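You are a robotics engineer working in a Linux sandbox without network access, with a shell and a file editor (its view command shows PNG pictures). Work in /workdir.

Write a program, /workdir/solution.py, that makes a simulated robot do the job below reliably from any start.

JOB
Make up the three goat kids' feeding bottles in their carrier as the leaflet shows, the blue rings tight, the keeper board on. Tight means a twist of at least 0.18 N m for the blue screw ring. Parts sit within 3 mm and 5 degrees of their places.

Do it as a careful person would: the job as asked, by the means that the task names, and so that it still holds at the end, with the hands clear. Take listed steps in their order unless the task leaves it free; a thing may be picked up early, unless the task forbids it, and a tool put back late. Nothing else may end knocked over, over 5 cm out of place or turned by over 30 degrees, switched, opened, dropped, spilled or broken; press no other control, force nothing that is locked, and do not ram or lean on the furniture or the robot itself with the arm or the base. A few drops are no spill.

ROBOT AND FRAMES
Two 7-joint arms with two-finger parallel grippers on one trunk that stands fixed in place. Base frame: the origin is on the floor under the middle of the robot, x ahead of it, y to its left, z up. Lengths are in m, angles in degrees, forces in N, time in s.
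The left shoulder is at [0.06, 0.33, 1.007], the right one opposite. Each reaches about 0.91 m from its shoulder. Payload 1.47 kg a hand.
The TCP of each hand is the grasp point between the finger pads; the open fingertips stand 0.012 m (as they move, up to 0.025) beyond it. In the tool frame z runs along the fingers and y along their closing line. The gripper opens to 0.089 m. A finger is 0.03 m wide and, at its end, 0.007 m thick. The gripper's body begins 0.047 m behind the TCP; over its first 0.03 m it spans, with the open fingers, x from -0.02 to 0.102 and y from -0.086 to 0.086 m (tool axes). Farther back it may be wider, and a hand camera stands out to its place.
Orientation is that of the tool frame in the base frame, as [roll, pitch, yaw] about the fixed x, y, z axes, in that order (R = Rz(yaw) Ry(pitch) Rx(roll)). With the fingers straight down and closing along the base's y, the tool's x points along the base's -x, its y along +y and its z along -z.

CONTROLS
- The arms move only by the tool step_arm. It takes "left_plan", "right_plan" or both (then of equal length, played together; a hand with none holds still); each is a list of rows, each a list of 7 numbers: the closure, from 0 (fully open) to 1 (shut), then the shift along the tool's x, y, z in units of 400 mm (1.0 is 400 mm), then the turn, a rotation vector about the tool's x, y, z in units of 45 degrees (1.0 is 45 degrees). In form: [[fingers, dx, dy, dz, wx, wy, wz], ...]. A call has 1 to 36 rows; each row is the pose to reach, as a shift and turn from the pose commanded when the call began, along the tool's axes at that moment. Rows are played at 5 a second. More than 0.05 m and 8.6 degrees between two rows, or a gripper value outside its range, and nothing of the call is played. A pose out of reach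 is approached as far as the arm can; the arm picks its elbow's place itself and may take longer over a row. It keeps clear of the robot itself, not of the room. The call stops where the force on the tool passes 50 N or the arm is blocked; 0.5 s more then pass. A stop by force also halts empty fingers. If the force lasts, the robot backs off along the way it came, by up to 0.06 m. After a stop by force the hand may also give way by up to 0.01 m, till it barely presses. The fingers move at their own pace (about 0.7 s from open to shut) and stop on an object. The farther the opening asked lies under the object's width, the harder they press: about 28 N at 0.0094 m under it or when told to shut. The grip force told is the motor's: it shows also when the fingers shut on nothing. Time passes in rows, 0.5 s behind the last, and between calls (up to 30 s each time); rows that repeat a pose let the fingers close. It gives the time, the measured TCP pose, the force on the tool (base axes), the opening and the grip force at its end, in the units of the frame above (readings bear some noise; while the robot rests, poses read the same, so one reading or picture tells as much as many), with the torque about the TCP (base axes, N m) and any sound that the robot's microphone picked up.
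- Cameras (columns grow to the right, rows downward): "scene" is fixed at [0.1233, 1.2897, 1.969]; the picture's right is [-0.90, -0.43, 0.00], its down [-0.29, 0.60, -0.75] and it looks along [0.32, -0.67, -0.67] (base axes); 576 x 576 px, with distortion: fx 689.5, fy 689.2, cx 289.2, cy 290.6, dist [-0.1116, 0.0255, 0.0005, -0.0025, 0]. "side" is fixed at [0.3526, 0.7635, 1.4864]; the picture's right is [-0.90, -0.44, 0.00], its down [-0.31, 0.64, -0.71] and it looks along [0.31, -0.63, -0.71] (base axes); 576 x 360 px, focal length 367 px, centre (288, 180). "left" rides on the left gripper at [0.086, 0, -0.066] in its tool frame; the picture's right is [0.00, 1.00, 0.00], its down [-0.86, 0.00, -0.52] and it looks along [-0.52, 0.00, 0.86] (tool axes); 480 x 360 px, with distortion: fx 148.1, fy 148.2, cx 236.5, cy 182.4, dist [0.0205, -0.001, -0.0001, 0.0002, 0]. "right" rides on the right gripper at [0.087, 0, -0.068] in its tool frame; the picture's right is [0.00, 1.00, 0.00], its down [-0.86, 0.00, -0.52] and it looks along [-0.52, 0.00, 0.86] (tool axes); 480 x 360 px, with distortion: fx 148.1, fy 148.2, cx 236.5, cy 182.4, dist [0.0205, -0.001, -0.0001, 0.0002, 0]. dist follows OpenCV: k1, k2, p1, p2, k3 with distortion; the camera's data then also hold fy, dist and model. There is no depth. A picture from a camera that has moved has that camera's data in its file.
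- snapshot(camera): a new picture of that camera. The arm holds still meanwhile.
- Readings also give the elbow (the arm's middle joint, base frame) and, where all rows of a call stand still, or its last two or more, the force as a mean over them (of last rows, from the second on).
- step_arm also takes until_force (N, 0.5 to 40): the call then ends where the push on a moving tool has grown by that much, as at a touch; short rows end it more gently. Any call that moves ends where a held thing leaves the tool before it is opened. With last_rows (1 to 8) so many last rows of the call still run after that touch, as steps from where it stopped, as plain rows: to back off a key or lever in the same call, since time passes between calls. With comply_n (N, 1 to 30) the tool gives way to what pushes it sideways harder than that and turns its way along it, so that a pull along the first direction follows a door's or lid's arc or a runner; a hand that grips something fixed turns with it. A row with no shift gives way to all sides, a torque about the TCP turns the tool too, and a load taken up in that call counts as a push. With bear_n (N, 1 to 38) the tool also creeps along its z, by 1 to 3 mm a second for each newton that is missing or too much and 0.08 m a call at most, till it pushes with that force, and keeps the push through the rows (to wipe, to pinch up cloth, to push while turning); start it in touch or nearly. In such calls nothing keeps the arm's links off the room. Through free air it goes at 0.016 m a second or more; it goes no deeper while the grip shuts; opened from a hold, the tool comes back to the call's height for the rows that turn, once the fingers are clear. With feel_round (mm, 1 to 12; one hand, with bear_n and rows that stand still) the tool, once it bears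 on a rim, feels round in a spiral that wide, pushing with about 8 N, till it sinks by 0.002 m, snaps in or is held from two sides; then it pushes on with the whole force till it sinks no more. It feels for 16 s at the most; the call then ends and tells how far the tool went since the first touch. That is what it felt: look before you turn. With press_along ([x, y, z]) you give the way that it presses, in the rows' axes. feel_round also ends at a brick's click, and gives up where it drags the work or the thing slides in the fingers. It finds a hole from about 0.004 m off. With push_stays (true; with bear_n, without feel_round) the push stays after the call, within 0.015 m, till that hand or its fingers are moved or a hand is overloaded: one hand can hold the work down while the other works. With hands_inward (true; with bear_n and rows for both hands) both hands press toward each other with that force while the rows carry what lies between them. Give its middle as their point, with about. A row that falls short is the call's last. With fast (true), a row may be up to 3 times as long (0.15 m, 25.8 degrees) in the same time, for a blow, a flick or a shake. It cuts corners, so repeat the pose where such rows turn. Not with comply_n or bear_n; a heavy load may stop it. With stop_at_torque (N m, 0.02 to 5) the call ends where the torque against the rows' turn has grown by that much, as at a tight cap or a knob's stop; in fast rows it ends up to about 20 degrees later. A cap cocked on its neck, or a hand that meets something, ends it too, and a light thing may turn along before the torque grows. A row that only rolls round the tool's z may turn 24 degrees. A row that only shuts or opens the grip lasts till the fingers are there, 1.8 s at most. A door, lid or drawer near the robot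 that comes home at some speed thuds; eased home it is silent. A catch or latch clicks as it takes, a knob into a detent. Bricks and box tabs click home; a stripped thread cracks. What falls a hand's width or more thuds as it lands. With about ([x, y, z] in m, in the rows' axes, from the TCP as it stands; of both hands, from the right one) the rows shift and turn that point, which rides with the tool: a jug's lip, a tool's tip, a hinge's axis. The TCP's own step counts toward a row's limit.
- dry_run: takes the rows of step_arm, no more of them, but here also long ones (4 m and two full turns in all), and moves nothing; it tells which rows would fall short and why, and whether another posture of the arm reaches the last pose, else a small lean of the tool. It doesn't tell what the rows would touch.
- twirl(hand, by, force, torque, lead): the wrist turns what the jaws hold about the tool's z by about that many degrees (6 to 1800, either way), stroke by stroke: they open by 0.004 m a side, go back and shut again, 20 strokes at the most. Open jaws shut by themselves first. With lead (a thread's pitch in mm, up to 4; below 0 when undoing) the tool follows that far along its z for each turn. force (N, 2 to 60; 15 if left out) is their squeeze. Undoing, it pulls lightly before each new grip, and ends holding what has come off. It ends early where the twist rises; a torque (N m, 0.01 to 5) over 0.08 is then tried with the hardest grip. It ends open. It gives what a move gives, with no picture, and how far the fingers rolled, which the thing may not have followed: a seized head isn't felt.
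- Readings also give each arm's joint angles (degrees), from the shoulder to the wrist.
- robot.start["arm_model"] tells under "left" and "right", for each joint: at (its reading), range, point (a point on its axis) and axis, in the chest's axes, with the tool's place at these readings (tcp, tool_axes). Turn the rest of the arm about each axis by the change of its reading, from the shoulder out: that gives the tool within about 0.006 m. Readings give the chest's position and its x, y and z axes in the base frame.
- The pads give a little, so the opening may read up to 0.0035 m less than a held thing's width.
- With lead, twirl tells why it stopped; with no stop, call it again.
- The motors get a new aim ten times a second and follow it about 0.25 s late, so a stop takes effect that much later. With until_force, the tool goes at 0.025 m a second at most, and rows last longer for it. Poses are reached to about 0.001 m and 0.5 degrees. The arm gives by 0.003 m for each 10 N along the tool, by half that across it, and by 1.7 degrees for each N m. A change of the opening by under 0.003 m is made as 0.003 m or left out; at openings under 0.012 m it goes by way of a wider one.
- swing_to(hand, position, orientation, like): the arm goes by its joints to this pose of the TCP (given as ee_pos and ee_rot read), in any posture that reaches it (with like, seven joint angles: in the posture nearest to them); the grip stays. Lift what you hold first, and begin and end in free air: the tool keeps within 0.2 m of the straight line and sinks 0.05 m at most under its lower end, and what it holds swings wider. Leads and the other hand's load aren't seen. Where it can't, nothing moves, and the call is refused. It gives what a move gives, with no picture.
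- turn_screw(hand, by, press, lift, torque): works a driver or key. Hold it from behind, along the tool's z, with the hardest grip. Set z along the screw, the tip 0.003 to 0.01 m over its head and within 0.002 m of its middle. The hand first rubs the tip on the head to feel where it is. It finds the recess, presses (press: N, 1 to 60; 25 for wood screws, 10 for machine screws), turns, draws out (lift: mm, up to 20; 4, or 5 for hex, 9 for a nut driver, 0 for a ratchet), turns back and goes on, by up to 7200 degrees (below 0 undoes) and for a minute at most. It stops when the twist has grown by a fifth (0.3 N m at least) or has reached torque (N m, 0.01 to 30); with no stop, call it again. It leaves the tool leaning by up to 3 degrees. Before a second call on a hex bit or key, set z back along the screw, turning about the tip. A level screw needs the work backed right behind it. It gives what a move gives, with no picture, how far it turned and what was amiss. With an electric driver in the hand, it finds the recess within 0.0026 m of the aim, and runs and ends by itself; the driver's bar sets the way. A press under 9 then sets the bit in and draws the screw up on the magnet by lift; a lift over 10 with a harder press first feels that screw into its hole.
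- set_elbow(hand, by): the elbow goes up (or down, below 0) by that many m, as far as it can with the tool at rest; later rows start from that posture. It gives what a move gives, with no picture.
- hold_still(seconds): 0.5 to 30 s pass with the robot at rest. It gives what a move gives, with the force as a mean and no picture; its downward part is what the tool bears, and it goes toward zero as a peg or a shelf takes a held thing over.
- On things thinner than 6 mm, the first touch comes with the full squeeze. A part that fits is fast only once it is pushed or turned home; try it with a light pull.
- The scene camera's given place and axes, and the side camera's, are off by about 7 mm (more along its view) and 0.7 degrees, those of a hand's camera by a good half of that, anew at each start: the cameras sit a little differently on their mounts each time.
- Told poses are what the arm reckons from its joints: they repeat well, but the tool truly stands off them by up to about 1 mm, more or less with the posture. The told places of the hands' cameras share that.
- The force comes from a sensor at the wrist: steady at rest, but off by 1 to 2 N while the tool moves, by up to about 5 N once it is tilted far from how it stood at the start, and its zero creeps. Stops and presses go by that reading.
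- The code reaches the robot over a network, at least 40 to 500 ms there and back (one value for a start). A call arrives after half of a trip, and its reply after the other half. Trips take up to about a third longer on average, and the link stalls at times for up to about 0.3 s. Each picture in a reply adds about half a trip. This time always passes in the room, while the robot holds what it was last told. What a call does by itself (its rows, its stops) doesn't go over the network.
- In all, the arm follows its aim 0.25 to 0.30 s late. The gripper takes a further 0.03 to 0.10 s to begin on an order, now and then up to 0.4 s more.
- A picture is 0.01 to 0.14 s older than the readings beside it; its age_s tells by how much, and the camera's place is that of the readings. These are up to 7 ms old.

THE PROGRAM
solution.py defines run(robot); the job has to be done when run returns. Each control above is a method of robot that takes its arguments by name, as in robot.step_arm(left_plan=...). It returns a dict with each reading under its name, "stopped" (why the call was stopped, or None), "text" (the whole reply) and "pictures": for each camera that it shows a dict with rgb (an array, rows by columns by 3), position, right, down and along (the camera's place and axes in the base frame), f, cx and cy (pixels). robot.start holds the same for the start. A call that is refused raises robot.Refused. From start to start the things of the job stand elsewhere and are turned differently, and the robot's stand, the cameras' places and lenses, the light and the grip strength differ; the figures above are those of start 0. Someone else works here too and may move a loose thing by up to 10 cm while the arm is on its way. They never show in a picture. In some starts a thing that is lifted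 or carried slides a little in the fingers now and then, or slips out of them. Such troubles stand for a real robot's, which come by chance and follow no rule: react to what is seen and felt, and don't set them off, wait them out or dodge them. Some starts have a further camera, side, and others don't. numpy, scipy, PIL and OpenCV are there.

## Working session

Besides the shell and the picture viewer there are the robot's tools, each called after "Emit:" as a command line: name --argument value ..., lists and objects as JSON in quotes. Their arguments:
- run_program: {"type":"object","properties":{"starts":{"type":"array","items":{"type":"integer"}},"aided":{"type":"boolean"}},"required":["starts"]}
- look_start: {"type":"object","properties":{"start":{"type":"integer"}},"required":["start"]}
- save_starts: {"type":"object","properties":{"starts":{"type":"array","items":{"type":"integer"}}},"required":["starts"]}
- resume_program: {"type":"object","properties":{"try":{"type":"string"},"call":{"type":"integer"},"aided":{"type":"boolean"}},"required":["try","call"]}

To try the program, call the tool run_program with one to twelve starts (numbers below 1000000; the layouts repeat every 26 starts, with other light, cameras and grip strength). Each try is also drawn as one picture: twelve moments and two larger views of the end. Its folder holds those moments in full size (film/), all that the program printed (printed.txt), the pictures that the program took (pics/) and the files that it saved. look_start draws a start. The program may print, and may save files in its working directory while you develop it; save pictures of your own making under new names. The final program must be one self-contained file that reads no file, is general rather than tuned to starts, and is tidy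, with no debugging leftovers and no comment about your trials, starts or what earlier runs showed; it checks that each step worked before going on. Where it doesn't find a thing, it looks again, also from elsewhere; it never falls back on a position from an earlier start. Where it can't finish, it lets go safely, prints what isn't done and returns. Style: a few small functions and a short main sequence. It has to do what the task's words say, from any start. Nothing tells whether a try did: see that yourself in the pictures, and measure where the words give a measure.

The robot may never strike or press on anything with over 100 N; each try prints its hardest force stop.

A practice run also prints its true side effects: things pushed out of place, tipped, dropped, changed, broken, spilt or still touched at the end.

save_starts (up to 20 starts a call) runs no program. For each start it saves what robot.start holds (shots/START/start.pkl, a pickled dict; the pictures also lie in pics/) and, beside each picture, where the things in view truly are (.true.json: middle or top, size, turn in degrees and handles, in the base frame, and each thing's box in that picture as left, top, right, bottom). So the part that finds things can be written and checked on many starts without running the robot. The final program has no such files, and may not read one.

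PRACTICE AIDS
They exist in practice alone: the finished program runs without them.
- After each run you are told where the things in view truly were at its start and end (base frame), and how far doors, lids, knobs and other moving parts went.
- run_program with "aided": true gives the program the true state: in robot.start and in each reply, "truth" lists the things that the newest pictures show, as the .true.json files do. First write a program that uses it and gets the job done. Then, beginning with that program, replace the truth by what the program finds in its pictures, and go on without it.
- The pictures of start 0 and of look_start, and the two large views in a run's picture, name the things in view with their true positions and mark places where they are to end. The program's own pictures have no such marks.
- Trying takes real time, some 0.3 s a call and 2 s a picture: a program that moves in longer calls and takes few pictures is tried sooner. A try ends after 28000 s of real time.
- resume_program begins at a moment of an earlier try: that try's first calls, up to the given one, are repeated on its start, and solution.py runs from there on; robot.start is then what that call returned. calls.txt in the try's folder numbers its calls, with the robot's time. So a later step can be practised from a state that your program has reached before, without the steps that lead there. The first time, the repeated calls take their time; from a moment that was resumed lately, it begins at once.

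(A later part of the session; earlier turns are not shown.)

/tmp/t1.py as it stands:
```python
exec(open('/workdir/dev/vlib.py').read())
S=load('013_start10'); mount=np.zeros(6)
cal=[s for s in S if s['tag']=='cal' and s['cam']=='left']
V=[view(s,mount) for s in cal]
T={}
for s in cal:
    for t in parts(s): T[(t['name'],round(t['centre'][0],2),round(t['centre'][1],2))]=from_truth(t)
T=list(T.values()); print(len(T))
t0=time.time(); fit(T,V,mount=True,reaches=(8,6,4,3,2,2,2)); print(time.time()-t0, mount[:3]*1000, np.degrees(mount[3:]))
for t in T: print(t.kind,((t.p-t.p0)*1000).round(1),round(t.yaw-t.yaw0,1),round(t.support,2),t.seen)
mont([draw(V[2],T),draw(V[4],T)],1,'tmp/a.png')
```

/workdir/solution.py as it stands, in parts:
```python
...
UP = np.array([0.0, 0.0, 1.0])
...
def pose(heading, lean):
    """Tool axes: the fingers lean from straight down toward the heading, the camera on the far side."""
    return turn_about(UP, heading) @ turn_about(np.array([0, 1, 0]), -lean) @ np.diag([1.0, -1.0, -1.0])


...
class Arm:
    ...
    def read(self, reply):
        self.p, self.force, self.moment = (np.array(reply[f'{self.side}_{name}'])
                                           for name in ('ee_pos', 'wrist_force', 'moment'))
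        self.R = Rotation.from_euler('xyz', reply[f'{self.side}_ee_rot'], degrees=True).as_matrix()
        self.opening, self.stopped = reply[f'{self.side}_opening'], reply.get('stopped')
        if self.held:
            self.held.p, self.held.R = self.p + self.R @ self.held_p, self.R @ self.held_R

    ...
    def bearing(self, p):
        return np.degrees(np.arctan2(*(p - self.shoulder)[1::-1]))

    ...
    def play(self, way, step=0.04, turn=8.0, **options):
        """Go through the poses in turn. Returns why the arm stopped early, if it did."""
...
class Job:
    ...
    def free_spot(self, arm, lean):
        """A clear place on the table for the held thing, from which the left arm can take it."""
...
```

```bash
cd /workdir && cat src/f_plan.py src/g_job.py
```

```text
# ---------------------------------------------------------------- grasps

# Per kind: height of the lowest fingertip corner over the foot, and the width that the jaws close on.
GRIPS = {'bottle': (.102, .0352), 'valve': (.0115, .014), 'teat': (.024, .0115), 'ring': (.009, .0435),
         'board': (.0015, .059)}
# Small parts that have fallen over are taken by their widest section: its place on their axis, and its width.
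WAISTS = {'valve': (.009, .035), 'teat': (.002, .034), 'ring': (.011, .0435)}
JAW_GAP, HOVER, LEANS = 0.014, 0.045, range(-30, 61, 5)


def surface(stack):
    """Points about 7 mm apart on the sides of a piece."""
    runs = [np.concatenate([[0], np.cumsum(np.linalg.norm(np.roll(o, -1, 0) - o, axis=1))]) for o in stack]
    shares = np.linspace(0, 1, int(runs[0][-1] / 0.007) + 2)
    rims = [np.column_stack([np.interp(shares * run[-1], run, np.append(c, c[0])) for c in outline.T])
            for run, outline in zip(runs, stack)]
    walls = [np.linspace(a, b, int((b[0, 2] - a[0, 2]) / 0.007) + 2).reshape(-1, 3) for a, b in zip(rims, rims[1:])]
    return np.vstack(rims + walls)


PINS = [[disc(.0045, .1164, x), disc(.0045, .135, x)] for x in POSTS]
SURFACES = {kind: np.vstack([surface(s) for s in stacks + PINS * (kind == 'carrier')])
            for kind, stacks in SOLIDS.items()}


def obstacles(things, near):
    points = np.vstack([t.at(SURFACES[t.kind]) for t in things])
    return points[np.linalg.norm((points - near)[:, :2], axis=1) < 0.28]


def clearance(points, p, R, opening):
    """The least distance from the points to the hand, which is taken as a few boxes."""
    inner, tip = opening / 2, fingertip(opening)
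    boxes = np.array([(-.015, inner, tip - .007, .015, inner + .007, tip),
                      (-.015, inner, tip - .04, .015, inner + .013, tip - .007),
                      (-.018, inner, -.047, .018, inner + .025, tip - .036),
                      (-.027, 0, -.09, .027, .045 + .42 * opening, -.047),
                      (.03, 0, -.11, .104, .018, -.052),
                      (-.06, 0, -.3, .05, .05, -.075)])
    local = (points - p) @ R
    local[:, 1] = abs(local[:, 1])
    gaps = np.maximum(np.maximum(boxes[:, None, :3] - local, local - boxes[:, None, 3:]), 0)
    return np.sqrt((gaps ** 2).sum(-1).min(initial=1))


def grip_width(thing):
    return (GRIPS if thing.upright else WAISTS)[thing.kind][1]


def grip_point(thing, R):
    """Where the TCP has to be to grip the thing."""
    if thing.upright:
        corner = thing.p + UP * GRIPS[thing.kind][0]
    else:
        corner = thing.at((0, 0, WAISTS[thing.kind][0]))
        corner[2] = max(TABLE + 0.002, corner[2] - 0.011)
    tip = corner + UP * 0.015 * abs(R[2, 0]) + np.copysign(0.005, R[2, 0]) * ahead(heading_of(R))
    return tip - R[:, 2] * fingertip(grip_width(thing))


def awkwardness(arm, thing, heading, lean, points, gap=JAW_GAP):
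    """A cost for gripping the thing in this way: infinite out of reach, over 100 for a collision."""
    R = pose(heading, lean)
    p = grip_point(thing, R)
    twist, spare = abs(heading - arm.bearing(thing.p)), arm.spare_reach(p + UP * HOVER, R)
    if twist > 100 or spare < 0.004:
        return np.inf
    room = clearance(points, p, R, grip_width(thing) + gap)
    return (100 * (room < 0.002) + 20 * max(0, 1 - room / 0.012) ** 2 + 10 * max(0, 1 - spare / 0.03) ** 2
            + (twist / 40) ** 2 + abs(lean - 10) / 5)


def best_tipping(held_R):
    """The least tilt to which the hand can bring a part that it holds with these axes, and the lean for it."""
    return min((np.degrees(np.arccos(np.clip((pose(0, lean) @ held_R)[2, 2], -1, 1))), lean) for lean in LEANS)


# ---------------------------------------------------------------- the job

COUNTS = {'carrier': 1, 'board': 1, 'ring': 3, 'valve': 3, 'teat': 3, 'leaflet': 1, 'bottle': 3}
# Poses for looking over the table: x, y, z, heading, lean.
LOOKOUTS = {'left': [(.66, .17, .95, -15, 5), (.62, .20, .95, -75, 25), (.62, .16, .95, 0, 40),
                     (.62, .22, .95, 55, 20), (.62, .42, .98, 0, 30)],
            'right': [(.64, -.20, .92, 20, 45), (.64, -.12, .92, 70, 15), (.62, -.16, .92, -30, 25),
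                      (.55, -.30, .98, 10, 30)]}
# Per kind: the height over its seat at which it is lined up, and how far short of the seat it may touch.
# A squeezed teat stops on the valve's stem and sinks home when let go; a ring stops on the thread.
LANDINGS = {'bottle': (.045, .015), 'valve': (.016, .006), 'teat': (.021, .02), 'ring': (.028, .0125),
            'board': (.03, .01)}
CENTRED_ON = {'valve': ['bottle'], 'teat': ['valve'], 'ring': ['bottle', 'teat']}
THREAD_PITCH, THREAD_LENGTH, TIGHT = 0.003, 0.006, 0.26


class Job:
    def __init__(self, robot):
        self.left, self.right = self.arms = Arm(robot, 'left'), Arm(robot, 'right')
        self.loose = []

    def others(self, thing):
        return [part for t in self.loose if t is not thing for part in (t, *t.riders)]

    def of_kind(self, *kinds):
        return [t for t in self.loose if t.kind in kinds]

    @property
    def carrier(self):
        return self.of_kind('carrier')[0]

    def to_come(self):
        """The bottles as they will stand in the carrier."""
        return [self.carrier.seated(kind, x) for x in POCKETS for kind in ('bottle', 'teat', 'ring')]

    # ------------------------------------------------------------ looking

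    def tour(self, arm, shift=0.0):
        self.give_way(arm)
        views = []
        for x, y, z, heading, lean in LOOKOUTS[arm.side]:
            self.travel(arm, np.array([x + shift, y, max(z, self.headroom(arm) - 0.01)]), pose(heading, lean))
            views.append(arm.look())
        return views

    def survey(self):
        """Find everything, and find how each hand camera sits on its bracket."""
        for arm in self.arms:
            arm.swing(*self.home(arm))
        tours = [self.tour(self.right), self.tour(self.left)]
        views = tours[0] + tours[1]
        marks = [t for kind in ('carrier', 'board', 'ring', 'valve', 'teat')
                 for t in candidates(kind, views, [], COUNTS[kind])]
        for tour in tours:
            fit(marks, tour, mount=True, reaches=(10, 8, 6, 4, 3, 2, 2, 2))
        for shift in (0.04, -0.05, None):
            for kind, count in COUNTS.items():
                self.loose += find(kind, views, self.loose, count - len(self.of_kind(kind)))
            missing = [k for k, count in COUNTS.items() if k != 'leaflet' and len(self.of_kind(k)) < count]
            if not missing:
                return
            if shift:
                views = self.tour(self.right, shift) + self.tour(self.left, shift)
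        raise Trouble('these were not found: ' + ', '.join(missing))

    def refresh(self, view, target=None):
        """Measure the target anew, and follow other things that were moved. Returns whether the target shows."""
        seen = target is not None and locate(target, [view], self.others(target))
        for thing in self.loose:
            if thing not in (target, self.left.held, self.right.held) and thing.kind != 'leaflet':
                follow(thing, [view], self.others(thing))
        return seen

    def search(self, thing):
        """Look all over the table for a thing that is not where it was, and may have fallen over."""
        views = [view for arm in self.arms if not arm.held for view in self.tour(arm)]
        found = find_lost(thing, views, self.others(thing))
        if not found:
            raise Trouble(f'a {thing.kind} is lost')
        thing.p, thing.R = found.p, found.R

    def inspect(self, kind, x, view, **options):
        """Measure the part that should be at this place in the carrier."""
        others = [self.carrier.seated(*entry) for entry in self.carrier.load if entry != (kind, x)]
        return measure(self.carrier.seated(kind, x), [view], self.loose + others, **options)

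    # ------------------------------------------------------------ moving about

    def home(self, arm):
        return np.array([0.5, 0.42 * arm.sign, 1.0]), pose(0, arm.lean if arm.held else 25)

    def park(self, arm):
        if np.linalg.norm(arm.p - self.home(arm)[0]) > 0.03:
            self.travel(arm, *self.home(arm))
        if abs(arm.joints[[0, 2]]).max() > 60 and not arm.held:
            arm.swing(*self.home(arm))

    def give_way(self, arm):
        """Take the other arm out of this one's way."""
        self.park(self.right if arm is self.left else self.left)

    def headroom(self, arm):
        """The height of the TCP at which the hand and its load pass over everything."""
        tops = [t.at(SURFACES[t.kind])[:, 2].max() for t in self.others(arm.held) if t.kind != 'leaflet']
        return max([TABLE + 0.135, *tops]) + 0.02 + max(0.03, arm.p[2] - arm.held.p[2] if arm.held else 0)

    def travel(self, arm, p, R):
        """Go up, across and down again; a short way is gone directly."""
        if np.linalg.norm((p - arm.p)[:2]) < 0.015 and abs(heading_of(R @ arm.R.T)) < 8:
            return arm.move((p, R))
        z = self.headroom(arm)
        start, end = (q + UP * max(0, z - q[2]) for q in (arm.p, p))
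        arm.move((start, arm.R), (end, R), *[(end, R)] * int(p[2] < z - 0.02), (p, R))

    # ------------------------------------------------------------ taking

    def best_grip(self, arm, thing, more=()):
        """The cost of the easiest way to take a thing, and its heading and lean."""
        points, headings = obstacles(self.others(thing) + list(more), thing.p), np.arange(-70, 71, 10)
        headings, leans = headings + arm.bearing(thing.p), range(15, 31 if arm is self.left else 46, 5)
        if thing.kind == 'board':
            headings, leans = [(thing.yaw + 180) % 180 - 180], (10, 15)
        elif not thing.upright:
            along = np.degrees(np.arctan2(thing.R[1, 2], thing.R[0, 2]))
            headings, leans = headings if thing.tilt > 165 else along + np.array([-180, 0, 180]), LEANS
        return min((awkwardness(arm, thing, heading, lean, points) + self.later_cost(thing, heading, lean),
                    (heading, lean)) for heading in headings for lean in leans)

    def later_cost(self, thing, heading, lean):
        """The grip has to let a fallen part be tipped up, and a square one be lined up with the carrier."""
        if not thing.upright:
            return best_tipping(pose(heading, lean).T @ thing.R)[0] / 3
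        if thing.kind not in ('bottle', 'board'):
            return 0
        seat = self.carrier.seated(*next(step for step in STEPS[len(self.carrier.load):] if step[0] == thing.kind))
        return min(50, awkwardness(self.left, seat, heading + seat.yaw - thing.yaw, lean,
                                   obstacles(self.others(thing), seat.p), 0.006))

    def choose_arm(self, thing):
        cost = self.best_grip(self.left, thing)[0]
        if thing.kind in ('bottle', 'board') or cost < 14 or cost <= self.best_grip(self.right, thing)[0]:
            return self.left
        return self.right

    def try_to_take(self, arm, thing, R):
        """One go at gripping a thing. Returns False if it was not where it was expected."""
        width = grip_width(thing)
        self.give_way(arm)
        arm.closure = 1 - (width + JAW_GAP) / 0.089
        self.travel(arm, grip_point(thing, R) + UP * HOVER, R)
        for allowed in (0.01, 0.003):
            expected = grip_point(thing, R)
            if not self.refresh(arm.look(), thing):
                arm.rise(HOVER)
                if not self.refresh(arm.look(), thing):
                    self.search(thing)
                return False
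            p = grip_point(thing, R)
            room = clearance(obstacles(self.others(thing), p), p, R, arm.opening)
            if np.linalg.norm(p - expected) > allowed or room < 0.001:
                return False
            if arm.p[2] > p[2] + 0.01:
                arm.move((p + UP * 0.025, R))
                if arm.play([(p, R)], until_force=6):
                    arm.rise(HOVER)
                    return False
        arm.settle(p, R)
        if not arm.grip(width):
            arm.jaws(width + JAW_GAP)
            arm.rise(HOVER)
            return False
        arm.hold(thing)
        arm.held_p[1] = 0
        if thing.kind == 'board':
            arm.held_R = arm.R.T @ turn_about(UP, arm.heading)
        arm.rise(0.02)
        return True

    def take(self, thing):
        """Pick a thing up, upright, with the arm that suits it, and return that arm."""
        for _ in range(10):
            arm = self.choose_arm(thing)
            cost, way = self.best_grip(arm, thing)
            if cost > 100:
                self.make_room(thing)
            elif self.try_to_take(arm, thing, pose(*way)):
                if thing.upright:
                    return arm
                self.set_down(arm)
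                self.search(thing)
        raise Trouble(f'a {thing.kind} could not be gripped')

    def make_room(self, thing):
        """Draw the board away from the carrier; for any other part, move its nearest neighbour."""
        if thing.kind == 'board':
            return self.draw_off(thing)
        for other in sorted(self.of_kind(*WAISTS), key=lambda t: np.linalg.norm(t.p - thing.p)):
            if 0 < np.linalg.norm(other.p - thing.p) < 0.1 and self.best_grip(self.choose_arm(other), other)[0] < 100:
                return self.set_down(self.take(other))
        raise Trouble(f'there is no room to grip a {thing.kind}')

    def draw_off(self, board):
        """Slide the board sideways, with the shut fingers in its middle hole."""
        arm, R = self.left, pose((board.yaw + 180) % 180 - 180, 10)
        offset, away = UP * 0.006 - R[:, 2] * fingertip(0), R[:, 1] * np.sign(R[:, 1] @ (board.p - self.carrier.p))
        self.give_way(arm)
        arm.closure = 1.0
        self.travel(arm, board.p + offset + UP * HOVER, R)
        expected = board.p
        if not self.refresh(arm.look(), board):
            return self.search(board)
        if np.linalg.norm(board.p - expected) < 0.005 and not arm.play([(board.p + offset, R)], until_force=6):
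            arm.play([(board.p + offset + away * 0.035, R)], until_force=10)
            board.p = board.p + away * 0.022
        arm.rise(HOVER)

    def fetch(self, kind):
        """Get a thing of this kind into the left hand: first one that sits badly, else the easiest."""
        thing = min(self.of_kind(kind), key=lambda t: (t.p[2] < TABLE + 0.005, self.best_grip(self.left, t)[0], t.p[0]))
        for _ in range(3):
            if self.take(thing) is self.left:
                return thing
            self.set_down(self.right)
        raise Trouble(f'a {kind} could not be passed to the left hand')

    def check_grip(self, arm, view):
        """See how the held thing sits in the fingers now."""
        thing = arm.held
        if not arm.gripping:
            raise Trouble(f'a {thing.kind} slipped out of the fingers')
        seen = measure(thing, [view], [], freedom=IN_HAND, reaches=(8, 6, 4, 3, 2, 2))
        if seen.support > FAIR:
            thing.p, thing.R = seen.p, seen.R
            arm.hold(thing)

    # ------------------------------------------------------------ putting down

    def lower(self, arm, foot, R, gap):
        """Lower the held thing onto its place. Returns how far short of it the thing came to rest."""
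        p = foot - R @ arm.held_p
        if not arm.play([(p + UP * gap, R)], until_force=6):
            arm.settle(p + UP * gap, R)
            arm.play([(p - UP * 0.006, R)], step=0.002, until_force=7 if arm.held.kind in ('bottle', 'board') else 4)
        return arm.held.p[2] - foot[2]

    def let_go(self, arm, thing, z):
        """Leave the thing standing at this height."""
        arm.held, thing.p, thing.R = None, np.array([*thing.p[:2], z]), turn_about(UP, thing.yaw)
        arm.jaws(arm.width + 0.007)
        arm.rise(HOVER)

    def free_spot(self, arm, lean):
        """A clear place on the table for the held thing, from which the left arm can take it."""
        thing, spots = arm.held, []
        points = np.vstack([t.at(SURFACES[t.kind]) for t in self.others(thing) + self.to_come()])
        tree, rim = cKDTree(points[:, :2]), (SOLIDS[thing.kind][0][0] @ thing.R.T)[:, :2]
        later = [(self.left, 20)] if thing.upright else [(arm, LEANS[0]), (arm, LEANS[-1])]
        for x in np.arange(0.56, 0.8, 0.02):
            for y in np.arange(-0.32, 0.6, 0.02):
                spot, room = Thing(thing.kind, (x, y, TABLE)), tree.query(np.vstack([rim, rim / 2]) + (x, y))[0].min()
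                if room > 0.015:
                    near = points[np.linalg.norm(points - spot.p, axis=1) < 0.28]
                    costs = [min(150, awkwardness(a, spot, self.putting_heading(a, spot.p), way, near))
                             for a, way in [(arm, lean), *later]]
                    spots.append((costs[0] + np.mean(costs[1:]) + 0.1 / min(room, 0.06)
                                  + np.linalg.norm(spot.p - thing.p), x, y))
        if not spots or min(spots)[0] > 100:
            raise Trouble(f'there is no free place for a {thing.kind}')
        return np.array([*min(spots)[1:], TABLE])

    def putting_heading(self, arm, foot):
        return arm.heading if arm.held and arm.held.kind in ('bottle', 'board') else arm.bearing(foot)

    def set_down(self, arm):
        """Stand the held thing on a free place on the table, as nearly upright as the hand can lean."""
        thing = arm.held
        lean, allowed = (arm.lean, 0.012) if thing.upright else (best_tipping(arm.held_R)[1], 0.04)
        self.give_way(arm)
        foot = self.free_spot(arm, lean)
        for _ in range(3):
            R = pose(self.putting_heading(arm, foot), lean)
            self.travel(arm, foot - R @ arm.held_p + UP * 0.07, R)
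            view = arm.look()
            self.check_grip(arm, view)
            self.refresh(view)
            planned, foot = foot, self.free_spot(arm, lean)
            if np.allclose(planned, foot) and (self.lower(arm, foot, R, allowed) < allowed or not arm.gripping):
                return self.let_go(arm, thing, TABLE)
        raise Trouble(f'a {thing.kind} could not be put down')

    def clear_carrier(self):
        """Move away the parts that could not be reached once the bottles stand in the carrier."""
        for thing in self.of_kind(*WAISTS):
            now, later = (min(self.best_grip(a, thing, more)[0] for a in self.arms) for more in ((), self.to_come()))
            if later > max(27, now + 5):
                self.set_down(self.take(thing))

    # ------------------------------------------------------------ seating

    def seat_pose(self, thing, foot):
        """The tool's axes for seating the held thing upright."""
        arm = self.left
        upright = turn_about(UP, self.carrier.yaw) @ arm.held_R.T
        if thing.kind in ('bottle', 'board'):
            return upright
        lean, points = np.degrees(np.arcsin(upright[2, 0])), obstacles(self.others(thing), foot)
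        points = points[np.linalg.norm((points - foot)[:, :2], axis=1) > 0.033]
        heading = min(arm.bearing(foot) + np.arange(-40, 41, 10),
                      key=lambda h: awkwardness(arm, Thing(thing.kind, foot), h, lean, points, 0.007))
        return turn_about(UP, heading - heading_of(upright)) @ upright

    def aim(self, thing, x):
        """Measure the seat from just in front of it, with the held thing in the same picture."""
        arm = self.left
        for _ in range(4):
            expected = self.carrier.seated(thing.kind, x).p
            R = self.seat_pose(thing, expected)
            back = 0.1 * ahead(heading_of(R) + 90) if thing.kind == 'board' else 0.045 * ahead(heading_of(R))
            self.give_way(arm)
            self.travel(arm, np.array([*(expected - R @ arm.held_p)[:2], self.headroom(arm)]) - back, R)
            view = arm.look()
            self.check_grip(arm, view)
            if not self.refresh(view, self.carrier):
                self.search(self.carrier)
                continue
            foot = self.carrier.seated(thing.kind, x).p
            below = [self.inspect(kind, x, view) for kind in CENTRED_ON.get(thing.kind, [])]
            if below:
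                foot[:2] = np.mean([part.p[:2] for part in below], 0)
            if np.linalg.norm(foot - expected) < 0.006 and all(part.support > FAIR for part in below):
                return foot
        raise Trouble(f'the place for a {thing.kind} could not be seen')

    def put_on(self, thing, x):
        """Lower the held thing until it is on its seat or has slipped onto it, and return the seat."""
        arm, (gap, allowed) = self.left, LANDINGS[thing.kind]
        for _ in range(3):
            foot = self.aim(thing, x)
            R = self.seat_pose(thing, foot)
            arm.move((np.array([*(foot - R @ arm.held_p)[:2], arm.p[2]]), R))
            if any(-0.005 < self.lower(arm, foot, R, gap) < allowed or not arm.gripping for _ in range(2)):
                return foot
        raise Trouble(f'a {thing.kind} does not go home')

    def sits(self, kind, x):
        """Look whether a part that was let go sits in its place."""
        part = self.inspect(kind, x, self.left.look(), freedom=ON_SEAT)
        offset = part.p - self.carrier.seated(kind, x).p
        return part.support > FAIR and np.hypot(*offset[:2]) < 0.004 and abs(offset[2]) < (
            0.008 if kind == 'teat' else 0.005)

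    # ------------------------------------------------------------ screwing

    def turn_ring(self, foot, heading, lean, sink=0.0, step=8.0, **options):
        """Turn the hand about the ring's axis. Returns why it stopped early, if it did."""
        arm = self.left
        offset = arm.R.T @ (foot - arm.p)
        shares = np.linspace(0, 1, int(abs(heading - arm.heading) / step) + 2)[1:]
        axes = [pose(arm.heading + (heading - arm.heading) * s, lean) for s in shares]
        return arm.play([(foot - UP * sink * s - R @ offset, R) for s, R in zip(shares, axes)],
                        turn=step + 0.5, **options)

    def twist(self, foot):
        arm = self.left
        arm.rest()
        return (arm.moment + np.cross(arm.p - foot, arm.force))[2]

    def regrip_ring(self, foot, heading):
        """Take the ring anew at this heading. Returns the twist that the open hand reads."""
        arm, R = self.left, pose(heading, 20)
        arm.jaws(0.051)
        self.turn_ring(foot, heading, 20, step=20, fast=True)
        arm.settle(grip_point(Thing('ring', foot), R), R)
        slack = self.twist(foot)
        if not arm.grip(GRIPS['ring'][1]) or arm.opening < 0.04:
            raise Trouble('a ring is not on its bottle')
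        return slack

    def is_tight(self, foot, slack):
        """Turn on in small steps, until the ring holds the twist at rest."""
        for _ in range(6):
            if self.twist(foot) - slack > TIGHT:
                return True
            self.turn_ring(foot, self.left.heading - 2, 20)
        return self.twist(foot) - slack > TIGHT

    def screw(self, seat):
        """Screw the held ring down, stroke by stroke. One that binds in its first turn is undone again."""
        arm, turned, tight = self.left, 0.0, False
        span = [h for h in arm.bearing(seat) + np.arange(-60, 71, 5)
                if arm.spare_reach(grip_point(Thing('ring', seat), pose(h, 20)), pose(h, 20)) > 0.013]
        self.turn_ring(seat, arm.heading - 30, arm.lean, 0.001)
        while not tight:
            if turned > 1500:
                raise Trouble('a ring does not come tight')
            foot = seat + UP * max(0.002, THREAD_LENGTH - THREAD_PITCH * turned / 360)
            slack = self.regrip_ring(foot, span[-1])
            tight = self.turn_ring(foot, span[0], 20, 0.0015, stop_at_torque=0.17) and self.is_tight(foot, slack)
            turned += span[-1] - arm.heading
        if turned < 360:
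            for _ in np.arange(0, turned + 150, span[-1] - span[0]):
                self.regrip_ring(foot, span[0])
                self.turn_ring(foot, span[-1], 20, -0.001)
            raise Trouble('a ring binds on its thread')

    # ------------------------------------------------------------ steps

    def fit_part(self, kind, x):
        if kind == 'bottle':
            self.clear_carrier()
        thing = self.fetch(kind)
        seat = self.put_on(thing, x)
        self.left.held = None
        try:
            if kind == 'ring':
                self.screw(seat)
        finally:
            self.let_go(self.left, thing, seat[2] + THREAD_LENGTH * (kind == 'ring'))
        self.loose.remove(thing)
        if kind != 'ring' and not self.sits(kind, x):
            self.loose.append(thing)
            raise Trouble(f'a {kind} did not stay in its place')
        self.carrier.load.append((kind, x))

    def empty_hands(self):
        """Put down what is still held, and look for what has slipped out."""
        for arm in self.arms:
            thing = arm.held
            if thing and arm.gripping:
                self.set_down(arm)
            elif thing:
                self.let_go(arm, thing, TABLE)
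                self.search(thing)

    def do_step(self, kind, x):
        for tries_left in range(4, -1, -1):
            try:
                self.empty_hands()
                return self.fit_part(kind, x)
            except Trouble:
                if not tries_left:
                    raise

    def withdraw(self):
        """Put down what is still held, if need be on what is right below it, and take the hands away."""
        with suppress(Trouble):
            self.empty_hands()
        for arm in self.arms:
            with suppress(Trouble):
                if arm.held:
                    self.lower(arm, np.array([*arm.held.p[:2], TABLE]), arm.R, 0.01)
                    self.let_go(arm, arm.held, TABLE)
                self.park(arm)


STEPS = [(kind, x) for kind in ('bottle', 'valve', 'teat', 'ring') for x in POCKETS[::-1]] + [('board', 0.0)]


def run(robot):
    job, steps = Job(robot), list(STEPS)
    try:
        job.survey()
        while steps:
            job.do_step(*steps[0])
            steps.pop(0)
    except Trouble as trouble:
        print(f'Stopped: {trouble}. Not fitted:', ', '.join(kind for kind, _ in steps))
    job.withdraw()
```

```bash
cd /workdir && cat dev/harness.py dev/drops.py dev/brief dev/show.py dev/t1.py
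```

```text
# ======== dev harness (aided) ========
import pickle, builtins, time, traceback
LOG = open('log.txt', 'w'); SH = open('shots.pkl', 'wb')
def log(*a): builtins.print('%6.1f' % G['clock'], *a, file=LOG, flush=True)
G = dict(clock=0., truth=[], job=None, n=0, stack=[], calls=0)
KIND = {'carrier': 'carrier', 'feeding': 'bottle', 'valve': 'valve', 'teat': 'teat', 'ring': 'ring', 'keeper': 'board', 'leaflet': 'leaflet'}
HALF = {'carrier': .0675, 'bottle': .059, 'valve': .0114, 'teat': .024, 'ring': .011, 'board': .006, 'leaflet': .133}
def mm(v): return '[' + ' '.join('%.1f' % (1000 * x) for x in v) + ']'
def true_of(t):
    c = t.at((0, 0, HALF[t.kind])); ts = [u for u in G['truth'] if any(k in u['name'] and v == t.kind for k, v in KIND.items())]
    if not ts: return None, None
    u = min(ts, key=lambda u: np.linalg.norm(u['centre'] - c)); return u, c - u['centre']
def err(t):
    u, e = true_of(t)
    if u is None: return t.kind + ' no-truth'
    return '%s e%s tilt%d/%d%s s%.2f/%d' % (t.kind, mm(e), u['tilt'], t.tilt, ' y%.1f' % ((t.yaw - u['yaw'] + 45) % 90 - 45) if t.kind in YAWS else '', getattr(t, 'support', -1), getattr(t, 'seen', -1))
class Spy:
    def __init__(s, r): s.r = r; s.start = r.start; s.Refused = r.Refused
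    def __getattr__(s, n):
        def f(**kw):
            r = getattr(s.r, n)(**kw); G['calls'] += 1
            G['clock'] = r.get('clock', G['clock'])
            if 'truth' in r and n == 'snapshot': G['truth'] = r['truth']
            if n != 'snapshot':
                G['last'] = r
                for l in r['text'].split('\n'):
                    if l and not l.startswith(('left', 'right', 'chest', 'clock', 'stops so far')) and 'changed by as much' not in l and 'torque grew' not in l: log('   TEXT', G['calls'], '/'.join(G['stack']), l[:90])
                if 'left the tool' in r['text'] or 'thud' in r['text']:
                    for a in (G['job'].left, G['job'].right):
                        if a.held:
                            s.r.hold_still(seconds=1); G['calls'] += 2; G['truth'] = s.r.snapshot(camera='scene')['truth']
                            log('   DROP', a.side, r[a.side + '_ee_pos'], r[a.side + '_opening'], a.held.kind, true_of(a.held)[0])
            return r
        return f
_look = Arm.look
def look(s):
    v = _look(s); j = G['job']; G['n'] += 1; G['view'] = v
    pic = dict(v.picture); pic['rgb'] = cv2.imencode('.png', pic['rgb'])[1]
    pickle.dump(dict(n=G['n'], tag='/'.join(G['stack']), cam=s.side, pic=pic, p=s.p, R=s.R, opening=s.opening, truth=G['truth'], mount=s.mount.copy(), clock=G['clock'],
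                     things=[(t.kind, t.p.copy(), t.R.copy(), t is s.held) for t in j.others(None)]), SH); SH.flush()
    if s.held:
        u, e = true_of(s.held)
        if u is None or np.linalg.norm(e) > .0025 or abs(u['tilt'] - s.held.tilt) > 3: log('   SLIP? #%d' % G['n'], err(s.held), 'open', s.opening)
    return v
Arm.look = look
def wrap(name, after=None):
    f = getattr(Job, name)
    def g(s, *a, **k):
        G['job'] = s; G['stack'].append(name)
        try: r = f(s, *a, **k)
        except Trouble as t:
            if G.get('tr') is not t: G['tr'] = t; log('TROUBLE in', name, t, 'call', G['calls'])
            raise
        finally: G['stack'].pop()
        if after: after(s, r, *a)
        return r
    setattr(Job, name, g)
def q(arm): return 'q' + str([round(x) for x in G['last'][arm.side + '_joint angles']]).replace(' ', '')
wrap('survey', lambda s, r: log('survey', [t.kind[0] + '%.2f' % t.support for t in s.loose], 'mounts', [(mm(a.mount[:3]), np.degrees(a.mount[3:]).round(2).tolist()) for a in (s.left, s.right)]))
wrap('try_to_take', lambda s, r, arm, t, R: log('take #%d' % G['n'], arm.side, r, t.kind, t.p.round(3), 'h%.0f l%.0f' % (arm.heading, arm.lean), 'open', arm.opening, q(arm)))
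def after_aim(s, r, t, x):
    tg = s.carrier if t.kind in ('bottle', 'board') else Thing(CENTRED_ON[t.kind][0], [*r[:2], TABLE + SEATS[CENTRED_ON[t.kind][0]]]); a, b = true_of(t)[1], true_of(tg)[1]
    log(' aim #%d' % G['n'], 'held', err(t), '| target', err(tg), '| MISS', mm((b - a)[:2]) if a is not None and b is not None else None)
wrap('aim', after_aim)
wrap('lower', lambda s, r, arm, foot, *a: log('  lower', arm.held.kind, 'short %.1f' % (r * 1000), 'lat', mm((arm.held.p - foot)[:2]), 'f', arm.force, 'stop', bool(arm.stopped), q(arm), 'call', G['calls'], 'REJ' if foot[2] > .745 and not -.005 < r < LANDINGS[arm.held.kind][1] else ''))
wrap('set_down', lambda s, r, arm: log('set_down', arm.side, arm.p.round(3)))
wrap('twist', lambda s, r, foot: log('    twist %.3f h%.0f' % (r, s.left.heading), 'f', s.left.force, 'z %.4f' % s.left.p[2], 'open', s.left.opening))
def after_tight(s, r, foot, slack): G['tw'] = (s.left.moment + np.cross(s.left.p - foot, s.left.force))[2] - slack
wrap('is_tight', after_tight)
wrap('screw', lambda s, r, seat: log('  screwed twist %.2f' % G['tw']))
wrap('fit_part', lambda s, r, kind, x: log('DONE #%d' % G['n'], kind, 'call', G['calls']))
def after_sits(s, r, kind, x):
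    u = s.inspect(kind, x, G['view'], freedom=ON_SEAT); t = true_of(u)[0]
    log('  sits', kind, r, mm(u.p - s.carrier.seated(kind, x).p), 'tilt %.1f' % np.degrees(np.arccos(u.R[2, 2])), 's%.2f' % u.support, t and (t['centre'], t['tilt']))
wrap('sits', after_sits)
_refresh = Job.refresh
def refresh(s, view, target=None):
    was = [(t, t.p.copy()) for t in s.loose]; r = _refresh(s, view, target)
    for t, p in was:
        if np.linalg.norm(t.p - p) > .008: log('  MOVED #%d' % G['n'], 'target' if t is target else 'side', t.p[:2].round(3), 'by', mm((t.p - p)[:2]), err(t))
    if target and not r: log('  UNSEEN #%d' % G['n'], err(target))
    return r
Job.refresh = refresh
wrap('search', lambda s, r, t: log('  SEARCHED', err(t)))
wrap('draw_off', lambda s, r, t: log('  DRAWN', t.p.round(3), s.left.force))
wrap('make_room', lambda s, r, t: log('  ROOM for', t.kind))
for n in ('empty_hands', 'tour', 'put_on', 'fetch', 'clear_carrier'): wrap(n)
_run = run
def run(robot):
    t0 = time.process_time()
    try: _run(Spy(robot))
    except Exception: log(traceback.format_exc()); builtins.print('CRASH')
    log('END cpu %.0f' % (time.process_time() - t0))

# ======== dev: deliberate drops, to practise the recovery ========
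import random
def drop(s, thing):
    a = s.left
    rnd = random.Random(int(abs(thing.p[0]) * 1e6))
    lean = rnd.choice([-30, 60, 70]); h = a.bearing(a.p) + rnd.uniform(-60, 60)
    p = np.array([rnd.uniform(.60, .66), rnd.uniform(-.12, -.02), 0.93])
    if lean < 0: p[0] = .57; p[1] = rnd.uniform(-.04, .0)
    a.play([(np.array([*a.p[:2], .93]), a.R), (p, pose(h, 20)), (p, pose(h, lean))])
    a.jaws(.07); a.jaws(0); a.call('hold_still', seconds=2)
    G['truth'] = a.robot.snapshot(camera='scene')['truth']
    log('FALL', thing.kind, 'lean', lean, [(u['centre'], u['tilt']) for u in G['truth'] if thing.kind in u['name'] and u['centre'][2] < .86], 'call', G['calls'])
def _run(robot):
    job = Job(robot); job.survey()
    for step in STEPS[:3]: job.do_step(*step)
    for kind in ('valve', 'teat', 'ring'):
        try:
            thing = job.fetch(kind); drop(job, thing)
            job.empty_hands()
            job.set_down(job.take(thing)); log('DONE recovered', kind)
        except Trouble as t: log('TROUBLE gave up', kind, t); job.withdraw()
    job.set_down(job.take(job.of_kind('board')[0])); log('DONE board')
    job.withdraw()
#!/bin/bash
# dev/brief RUNPREFIX : only the unusual lines
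cd /workdir; for d in runs/$1*; do echo "== $d $(grep -c DONE $d/log.txt) done; passes $(grep -c set_down $d/log.txt); twists $(grep screwed $d/log.txt | awk '{printf "%s ", $4}') $(tail -1 $d/log.txt)"; grep -E "TEXT|DROP|SLIP|TROUBLE|Error|line |take.*False|sits.*False|REJ|MOVED|UNSEEN|SEARCHED|DRAWN|ROOM|FALL" $d/log.txt | sed -E 's/ q\[[^]]*\]//; s/ f \[[^]]*\]//; s/ s-?[0-9.]+\/-?[0-9]+//' | cut -c1-${W:-170}; done
import sys; sys.path.insert(0,'/workdir/dev')
from vlib import *
def shots(run):
    f=open(f'/workdir/runs/{run}/shots.pkl','rb'); out={}
    while True:
        try: s=pickle.load(f)
        except EOFError: return out
        s['pic']['rgb']=cv2.imdecode(s['pic']['rgb'],1); out[s['n']]=s
def things_of(s):
    ts=[]
    for k,p,R,h in s['things']:
        t=Thing(k,p); t.R=R; t.held=h; ts.append(t)
    return ts
if __name__=='__main__':
    run=sys.argv[1]; S=shots(run); ims=[]
    crop='c' in sys.argv[2]; ov='o' in sys.argv[2]
    for n in map(int,sys.argv[3:]):
        s=S[n]; v=view(s,s['mount']); ts=things_of(s)
        print(n,s['tag'],s['cam'],s['p'].round(4),s['opening'],'clock',s['clock'])
        im=draw(v,[t for t in ts if t.kind!='leaflet'] if ov else [],k=4 if crop else 2,box=(160,110,160,190) if crop else None,cover=False)
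        im=np.ascontiguousarray(im); cv2.putText(im,str(n),(5,25),0,.8,(255,255,0),2); ims.append(im)
    cols=3 if crop else 2
    while len(ims)%cols and len(ims)>cols: ims.append(np.zeros_like(ims[0]))
    im=np.vstack([np.hstack(ims[i:i+cols]) for i in range(0,len(ims),cols)])
    cv2.imwrite('/workdir/tmp/show.png',im[...,::-1])
import sys; sys.path.insert(0,'/workdir/dev')
from show import *
import vlib, collections
def scene(s):
    ts=things_of(s); car=next(t for t in ts if t.kind=='carrier')
    tc=[from_truth(u) for u in parts(s) if kind_of(u)=='carrier']
    if not tc: return None
    load=[(t.kind,min(POCKETS,key=lambda x:np.linalg.norm(car.at((x,0,0))[:2]-t.p[:2]))) for t in ts if t.p[2]>TABLE+.005 and not t.held]
    tc[0].load=load
    return tc[0],[t for t in ts if t is not car and (t.p[2]<=TABLE+.005 or t.held)]
if __name__=='__main__':
  rng=np.random.default_rng(0)
  for ride in [(),('bottle',),('bottle','ring'),('bottle','ring','teat')]:
    vlib.RIDE=ride; D=collections.defaultdict(list); t0=time.time()
    for run in ['016_start%d'%k for k in (0,1,12,16,24,3,6,7)]:
        for n,s in shots(run).items():
            if not s['tag'].endswith('aim') or not scene(s): continue
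            c,rest=scene(s); k=next(t.kind for t in rest if t.held)
            if k not in('board','bottle') and n%3: continue
            c.p=c.p+[*rng.normal(0,.002,2),0]
            ok=measure(c,[view(s,s['mount'])],rest); D[k].append([ok,*(c.p-c.p0)[:2]*1000,c.yaw-c.yaw0,c.support,c.seen])
    print(ride,'%.0fs'%(time.time()-t0))
    for k,v in D.items(): v=np.array(v,float); print('  ',k,len(v),'ok %.2f'%v[:,0].mean(),'rms',np.sqrt((v[:,1:4]**2).mean(0)).round(2),'max',abs(v[:,1:4]).max(0).round(1),'minsup %.2f'%v[:,4].min(),'seen',v[:,5].min())
```

View /workdir/start0/pics/000_scene.png

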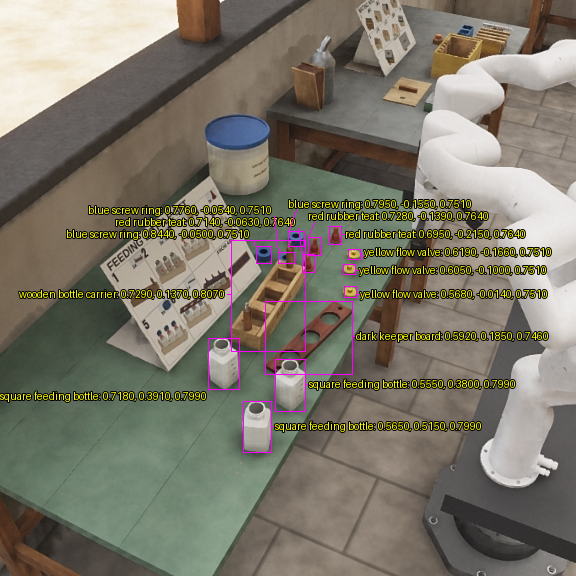

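```bash
cd /workdir && python3 - <<'E'
s=open('dev/drops.py').read()
s=s.replace("a.play([(np.array([*a.p[:2], .93]), a.R), (p, pose(h, 20)), (p, pose(h, lean))])",
"""p[:2] = s.free_spot(a, 20)[:2]; h = a.bearing(p) + rnd.uniform(-30, 30)
    a.play([(np.array([*a.p[:2], .93]), a.R), (p, pose(h, 20)), (p, pose(h, lean))])
    a.play([(p - UP * .1, pose(h, lean))], until_force=4)""")
open('dev/drops.py','w').write(s)
E
dev/mk h && cat dev/drops.py >> solution.py && python3 -m py_compile solution.py
```

```text
1147 solution.py
```

Emit:
run_program --starts '[17,18,21,22]' --aided true

```text
start 17: the program ran to its end; ended at 582 s after 332 calls; force stops 0; side effects: none; picture: runs/025_start17/film.png
truly, at the start (base frame, m): wooden bottle carrier middle [0.735, 0.159, 0.807], turned -83.0 degrees; square feeding bottle middle [0.563, 0.41, 0.799], turned -79.0 degrees; yellow flow valve middle [0.665, -0.111, 0.751], turned -92.0 degrees; red rubber teat middle [0.665, -0.026, 0.764], turned -68.0 degrees; square feeding bottle middle [0.732, 0.538, 0.799], turned -101.0 degrees; yellow flow valve middle [0.576, -0.133, 0.751], turned -107.0 degrees; red rubber teat middle [0.732, -0.16, 0.764], turned -107.0 degrees; square feeding bottle middle [0.724, 0.411, 0.799], turned -81.0 degrees; yellow flow valve middle [0.591, -0.248, 0.751], turned -80.0 degrees; red rubber teat middle [0.693, -0.23, 0.764], turned -100.0 degrees; dark keeper board middle [0.563, 0.14, 0.746], turned -96.0 degrees; blue screw ring middle [0.751, -0.061, 0.751], turned -12.0 degrees; blue screw ring middle [0.84, -0.125, 0.751], turned 37.0 degrees; blue screw ring middle [0.826, -0.215, 0.751], turned 5.0 degrees
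truly, at the end (base frame, m): wooden bottle carrier middle [0.735, 0.159, 0.807], turned -83.0 degrees; square feeding bottle middle [0.736, 0.159, 0.814], turned -83.0 degrees; yellow flow valve middle [0.665, -0.111, 0.751], turned -92.0 degrees; red rubber teat middle [0.602, 0.42, 0.764], turned 77.0 degrees; square feeding bottle middle [0.725, 0.243, 0.814], turned -84.0 degrees; yellow flow valve middle [0.561, -0.142, 0.751], turned -107.0 degrees; red rubber teat middle [0.732, -0.16, 0.764], turned -107.0 degrees; square feeding bottle middle [0.745, 0.076, 0.814], turned -83.0 degrees; yellow flow valve middle [0.591, -0.248, 0.751], turned -80.0 degrees; red rubber teat middle [0.693, -0.23, 0.764], turned -100.0 degrees; dark keeper board middle [0.561, 0.079, 0.746], turned -96.0 degrees; blue screw ring middle [0.56, 0.52, 0.751], turned 166.0 degrees; blue screw ring middle [0.84, -0.125, 0.751], turned 37.0 degrees; blue screw ring middle [0.826, -0.215, 0.751], turned 5.0 degrees

start 18: the program ran to its end; ended at 625 s after 364 calls; force stops 0; side effects: none; picture: runs/025_start18/film.png
truly, at the start (base frame, m): wooden bottle carrier middle [0.718, 0.147, 0.807], turned -103.0 degrees; square feeding bottle middle [0.562, 0.378, 0.799], turned -98.0 degrees; yellow flow valve middle [0.568, -0.041, 0.751], turned -77.0 degrees; red rubber teat middle [0.648, -0.066, 0.764], turned -111.0 degrees; square feeding bottle middle [0.641, 0.533, 0.799], turned -71.0 degrees; yellow flow valve middle [0.58, -0.131, 0.751], turned -93.0 degrees; red rubber teat middle [0.678, -0.133, 0.764], turned -97.0 degrees; square feeding bottle middle [0.713, 0.391, 0.799], turned -75.0 degrees; yellow flow valve middle [0.641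, -0.262, 0.751], turned -86.0 degrees; red rubber teat middle [0.725, -0.25, 0.764], turned -89.0 degrees; dark keeper board middle [0.571, 0.168, 0.746], turned -80.0 degrees; blue screw ring middle [0.761, -0.082, 0.751], turned -5.0 degrees; blue screw ring middle [0.84, -0.138, 0.751], turned 8.0 degrees; blue screw ring middle [0.855, -0.214, 0.751], turned -2.0 degrees
truly, at the end (base frame, m): wooden bottle carrier middle [0.718, 0.147, 0.807], turned -103.0 degrees; square feeding bottle middle [0.699, 0.065, 0.814], turned -103.0 degrees; yellow flow valve middle [0.561, -0.22, 0.751], turned -108.0 degrees; red rubber teat middle [0.6, -0.04, 0.764], turned -130.0 degrees; square feeding bottle middle [0.717, 0.147, 0.814], turned -103.0 degrees; yellow flow valve middle [0.58, -0.131, 0.751], turned -93.0 degrees; red rubber teat middle [0.678, -0.133, 0.764], turned -97.0 degrees; square feeding bottle middle [0.736, 0.229, 0.814], turned -103.0 degrees; yellow flow valve middle [0.641, -0.262, 0.751], turned -86.0 degrees; red rubber teat middle [0.725, -0.25, 0.764], turned -89.0 degrees; dark keeper board middle [0.571, 0.167, 0.746], turned -80.0 degrees; blue screw ring middle [0.58, 0.399, 0.751], turned 180.0 degrees; blue screw ring middle [0.84, -0.138, 0.751], turned 8.0 degrees; blue screw ring middle [0.855, -0.214, 0.751], turned -2.0 degrees; bottle leaflet middle [0.978, 0.191, 0.873], turned -104.0 degrees
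CRASH

start 21: the program ran to its end; ended at 591 s after 318 calls; force stops 0; side effects: none; picture: runs/025_start21/film.png
truly, at the start (base frame, m): wooden bottle carrier middle [0.691, 0.148, 0.807], turned -87.0 degrees; square feeding bottle middle [0.561, 0.369, 0.799], turned -98.0 degrees; yellow flow valve middle [0.569, -0.069, 0.751], turned -104.0 degrees; red rubber teat middle [0.681, -0.04, 0.764], turned -105.0 degrees; square feeding bottle middle [0.63, 0.53, 0.799], turned -85.0 degrees; yellow flow valve middle [0.648, -0.11, 0.751], turned -101.0 degrees; red rubber teat middle [0.709, -0.129, 0.764], turned -94.0 degrees; square feeding bottle middle [0.642, 0.436, 0.799], turned -66.0 degrees; yellow flow valve middle [0.577, -0.165, 0.751], turned -96.0 degrees; red rubber teat middle [0.703, -0.234, 0.764], turned -58.0 degrees; dark keeper board middle [0.572, 0.15, 0.746], turned -86.0 degrees; blue screw ring middle [0.81, -0.019, 0.751], turned -15.0 degrees; blue screw ring middle [0.767, -0.103, 0.751], turned 7.0 degrees; blue screw ring middle [0.856, -0.22, 0.751], turned 22.0 degrees
truly, at the end (base frame, m):

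start 22: the program ran to its end; ended at 478 s after 245 calls; force stops 0; side effects: none; picture: runs/025_start22/film.png
truly, at the start (base frame, m): wooden bottle carrier middle [0.729, 0.139, 0.807], turned -68.0 degrees; square feeding bottle middle [0.683, 0.345, 0.799], turned -88.0 degrees; yellow flow valve middle [0.586, -0.054, 0.751], turned -106.0 degrees; red rubber teat middle [0.652, -0.073, 0.764], turned -82.0 degrees; square feeding bottle middle [0.596, 0.453, 0.799], turned -63.0 degrees; yellow flow valve middle [0.553, -0.144, 0.751], turned -116.0 degrees; red rubber teat middle [0.666, -0.132, 0.764], turned -75.0 degrees; square feeding bottle middle [0.731, 0.452, 0.799], turned -58.0 degrees; yellow flow valve middle [0.592, -0.239, 0.751], turned -100.0 degrees; red rubber teat middle [0.687, -0.214, 0.764], turned -120.0 degrees; dark keeper board middle [0.589, 0.177, 0.746], turned -89.0 degrees; blue screw ring middle [0.747, -0.083, 0.751], turned -16.0 degrees; blue screw ring middle [0.858, -0.081, 0.751], turned 29.0 degrees; blue screw ring middle [0.781, -0.168, 0.751], turned -26.0 degrees
truly, at the end (base frame, m): wooden bottle carrier middle [0.729, 0.139, 0.807], turned -68.0 degrees; square feeding bottle middle [0.697, 0.217, 0.814], turned -69.0 degrees; yellow flow valve middle [0.586, -0.054, 0.751], turned -106.0 degrees; red rubber teat middle [0.562, 0.352, 0.751], turned -100.0 degrees; square feeding bottle middle [0.728, 0.139, 0.814], turned -68.0 degrees; yellow flow valve middle [0.56, -0.14, 0.751], turned -145.0 degrees; red rubber teat middle [0.666, -0.132, 0.764], turned -75.0 degrees; square feeding bottle middle [0.759, 0.061, 0.814], turned -68.0 degrees; yellow flow valve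 middle [0.592, -0.239, 0.751], turned -100.0 degrees; red rubber teat middle [0.687, -0.214, 0.764], turned -120.0 degrees; dark keeper board middle [0.58, 0.14, 0.746], turned -89.0 degrees; blue screw ring middle [0.68, -0.039, 0.751], turned -19.0 degrees; blue screw ring middle [0.858, -0.081, 0.751], turned 29.0 degrees; blue screw ring middle [0.781, -0.168, 0.751], turned -26.0 degrees
```

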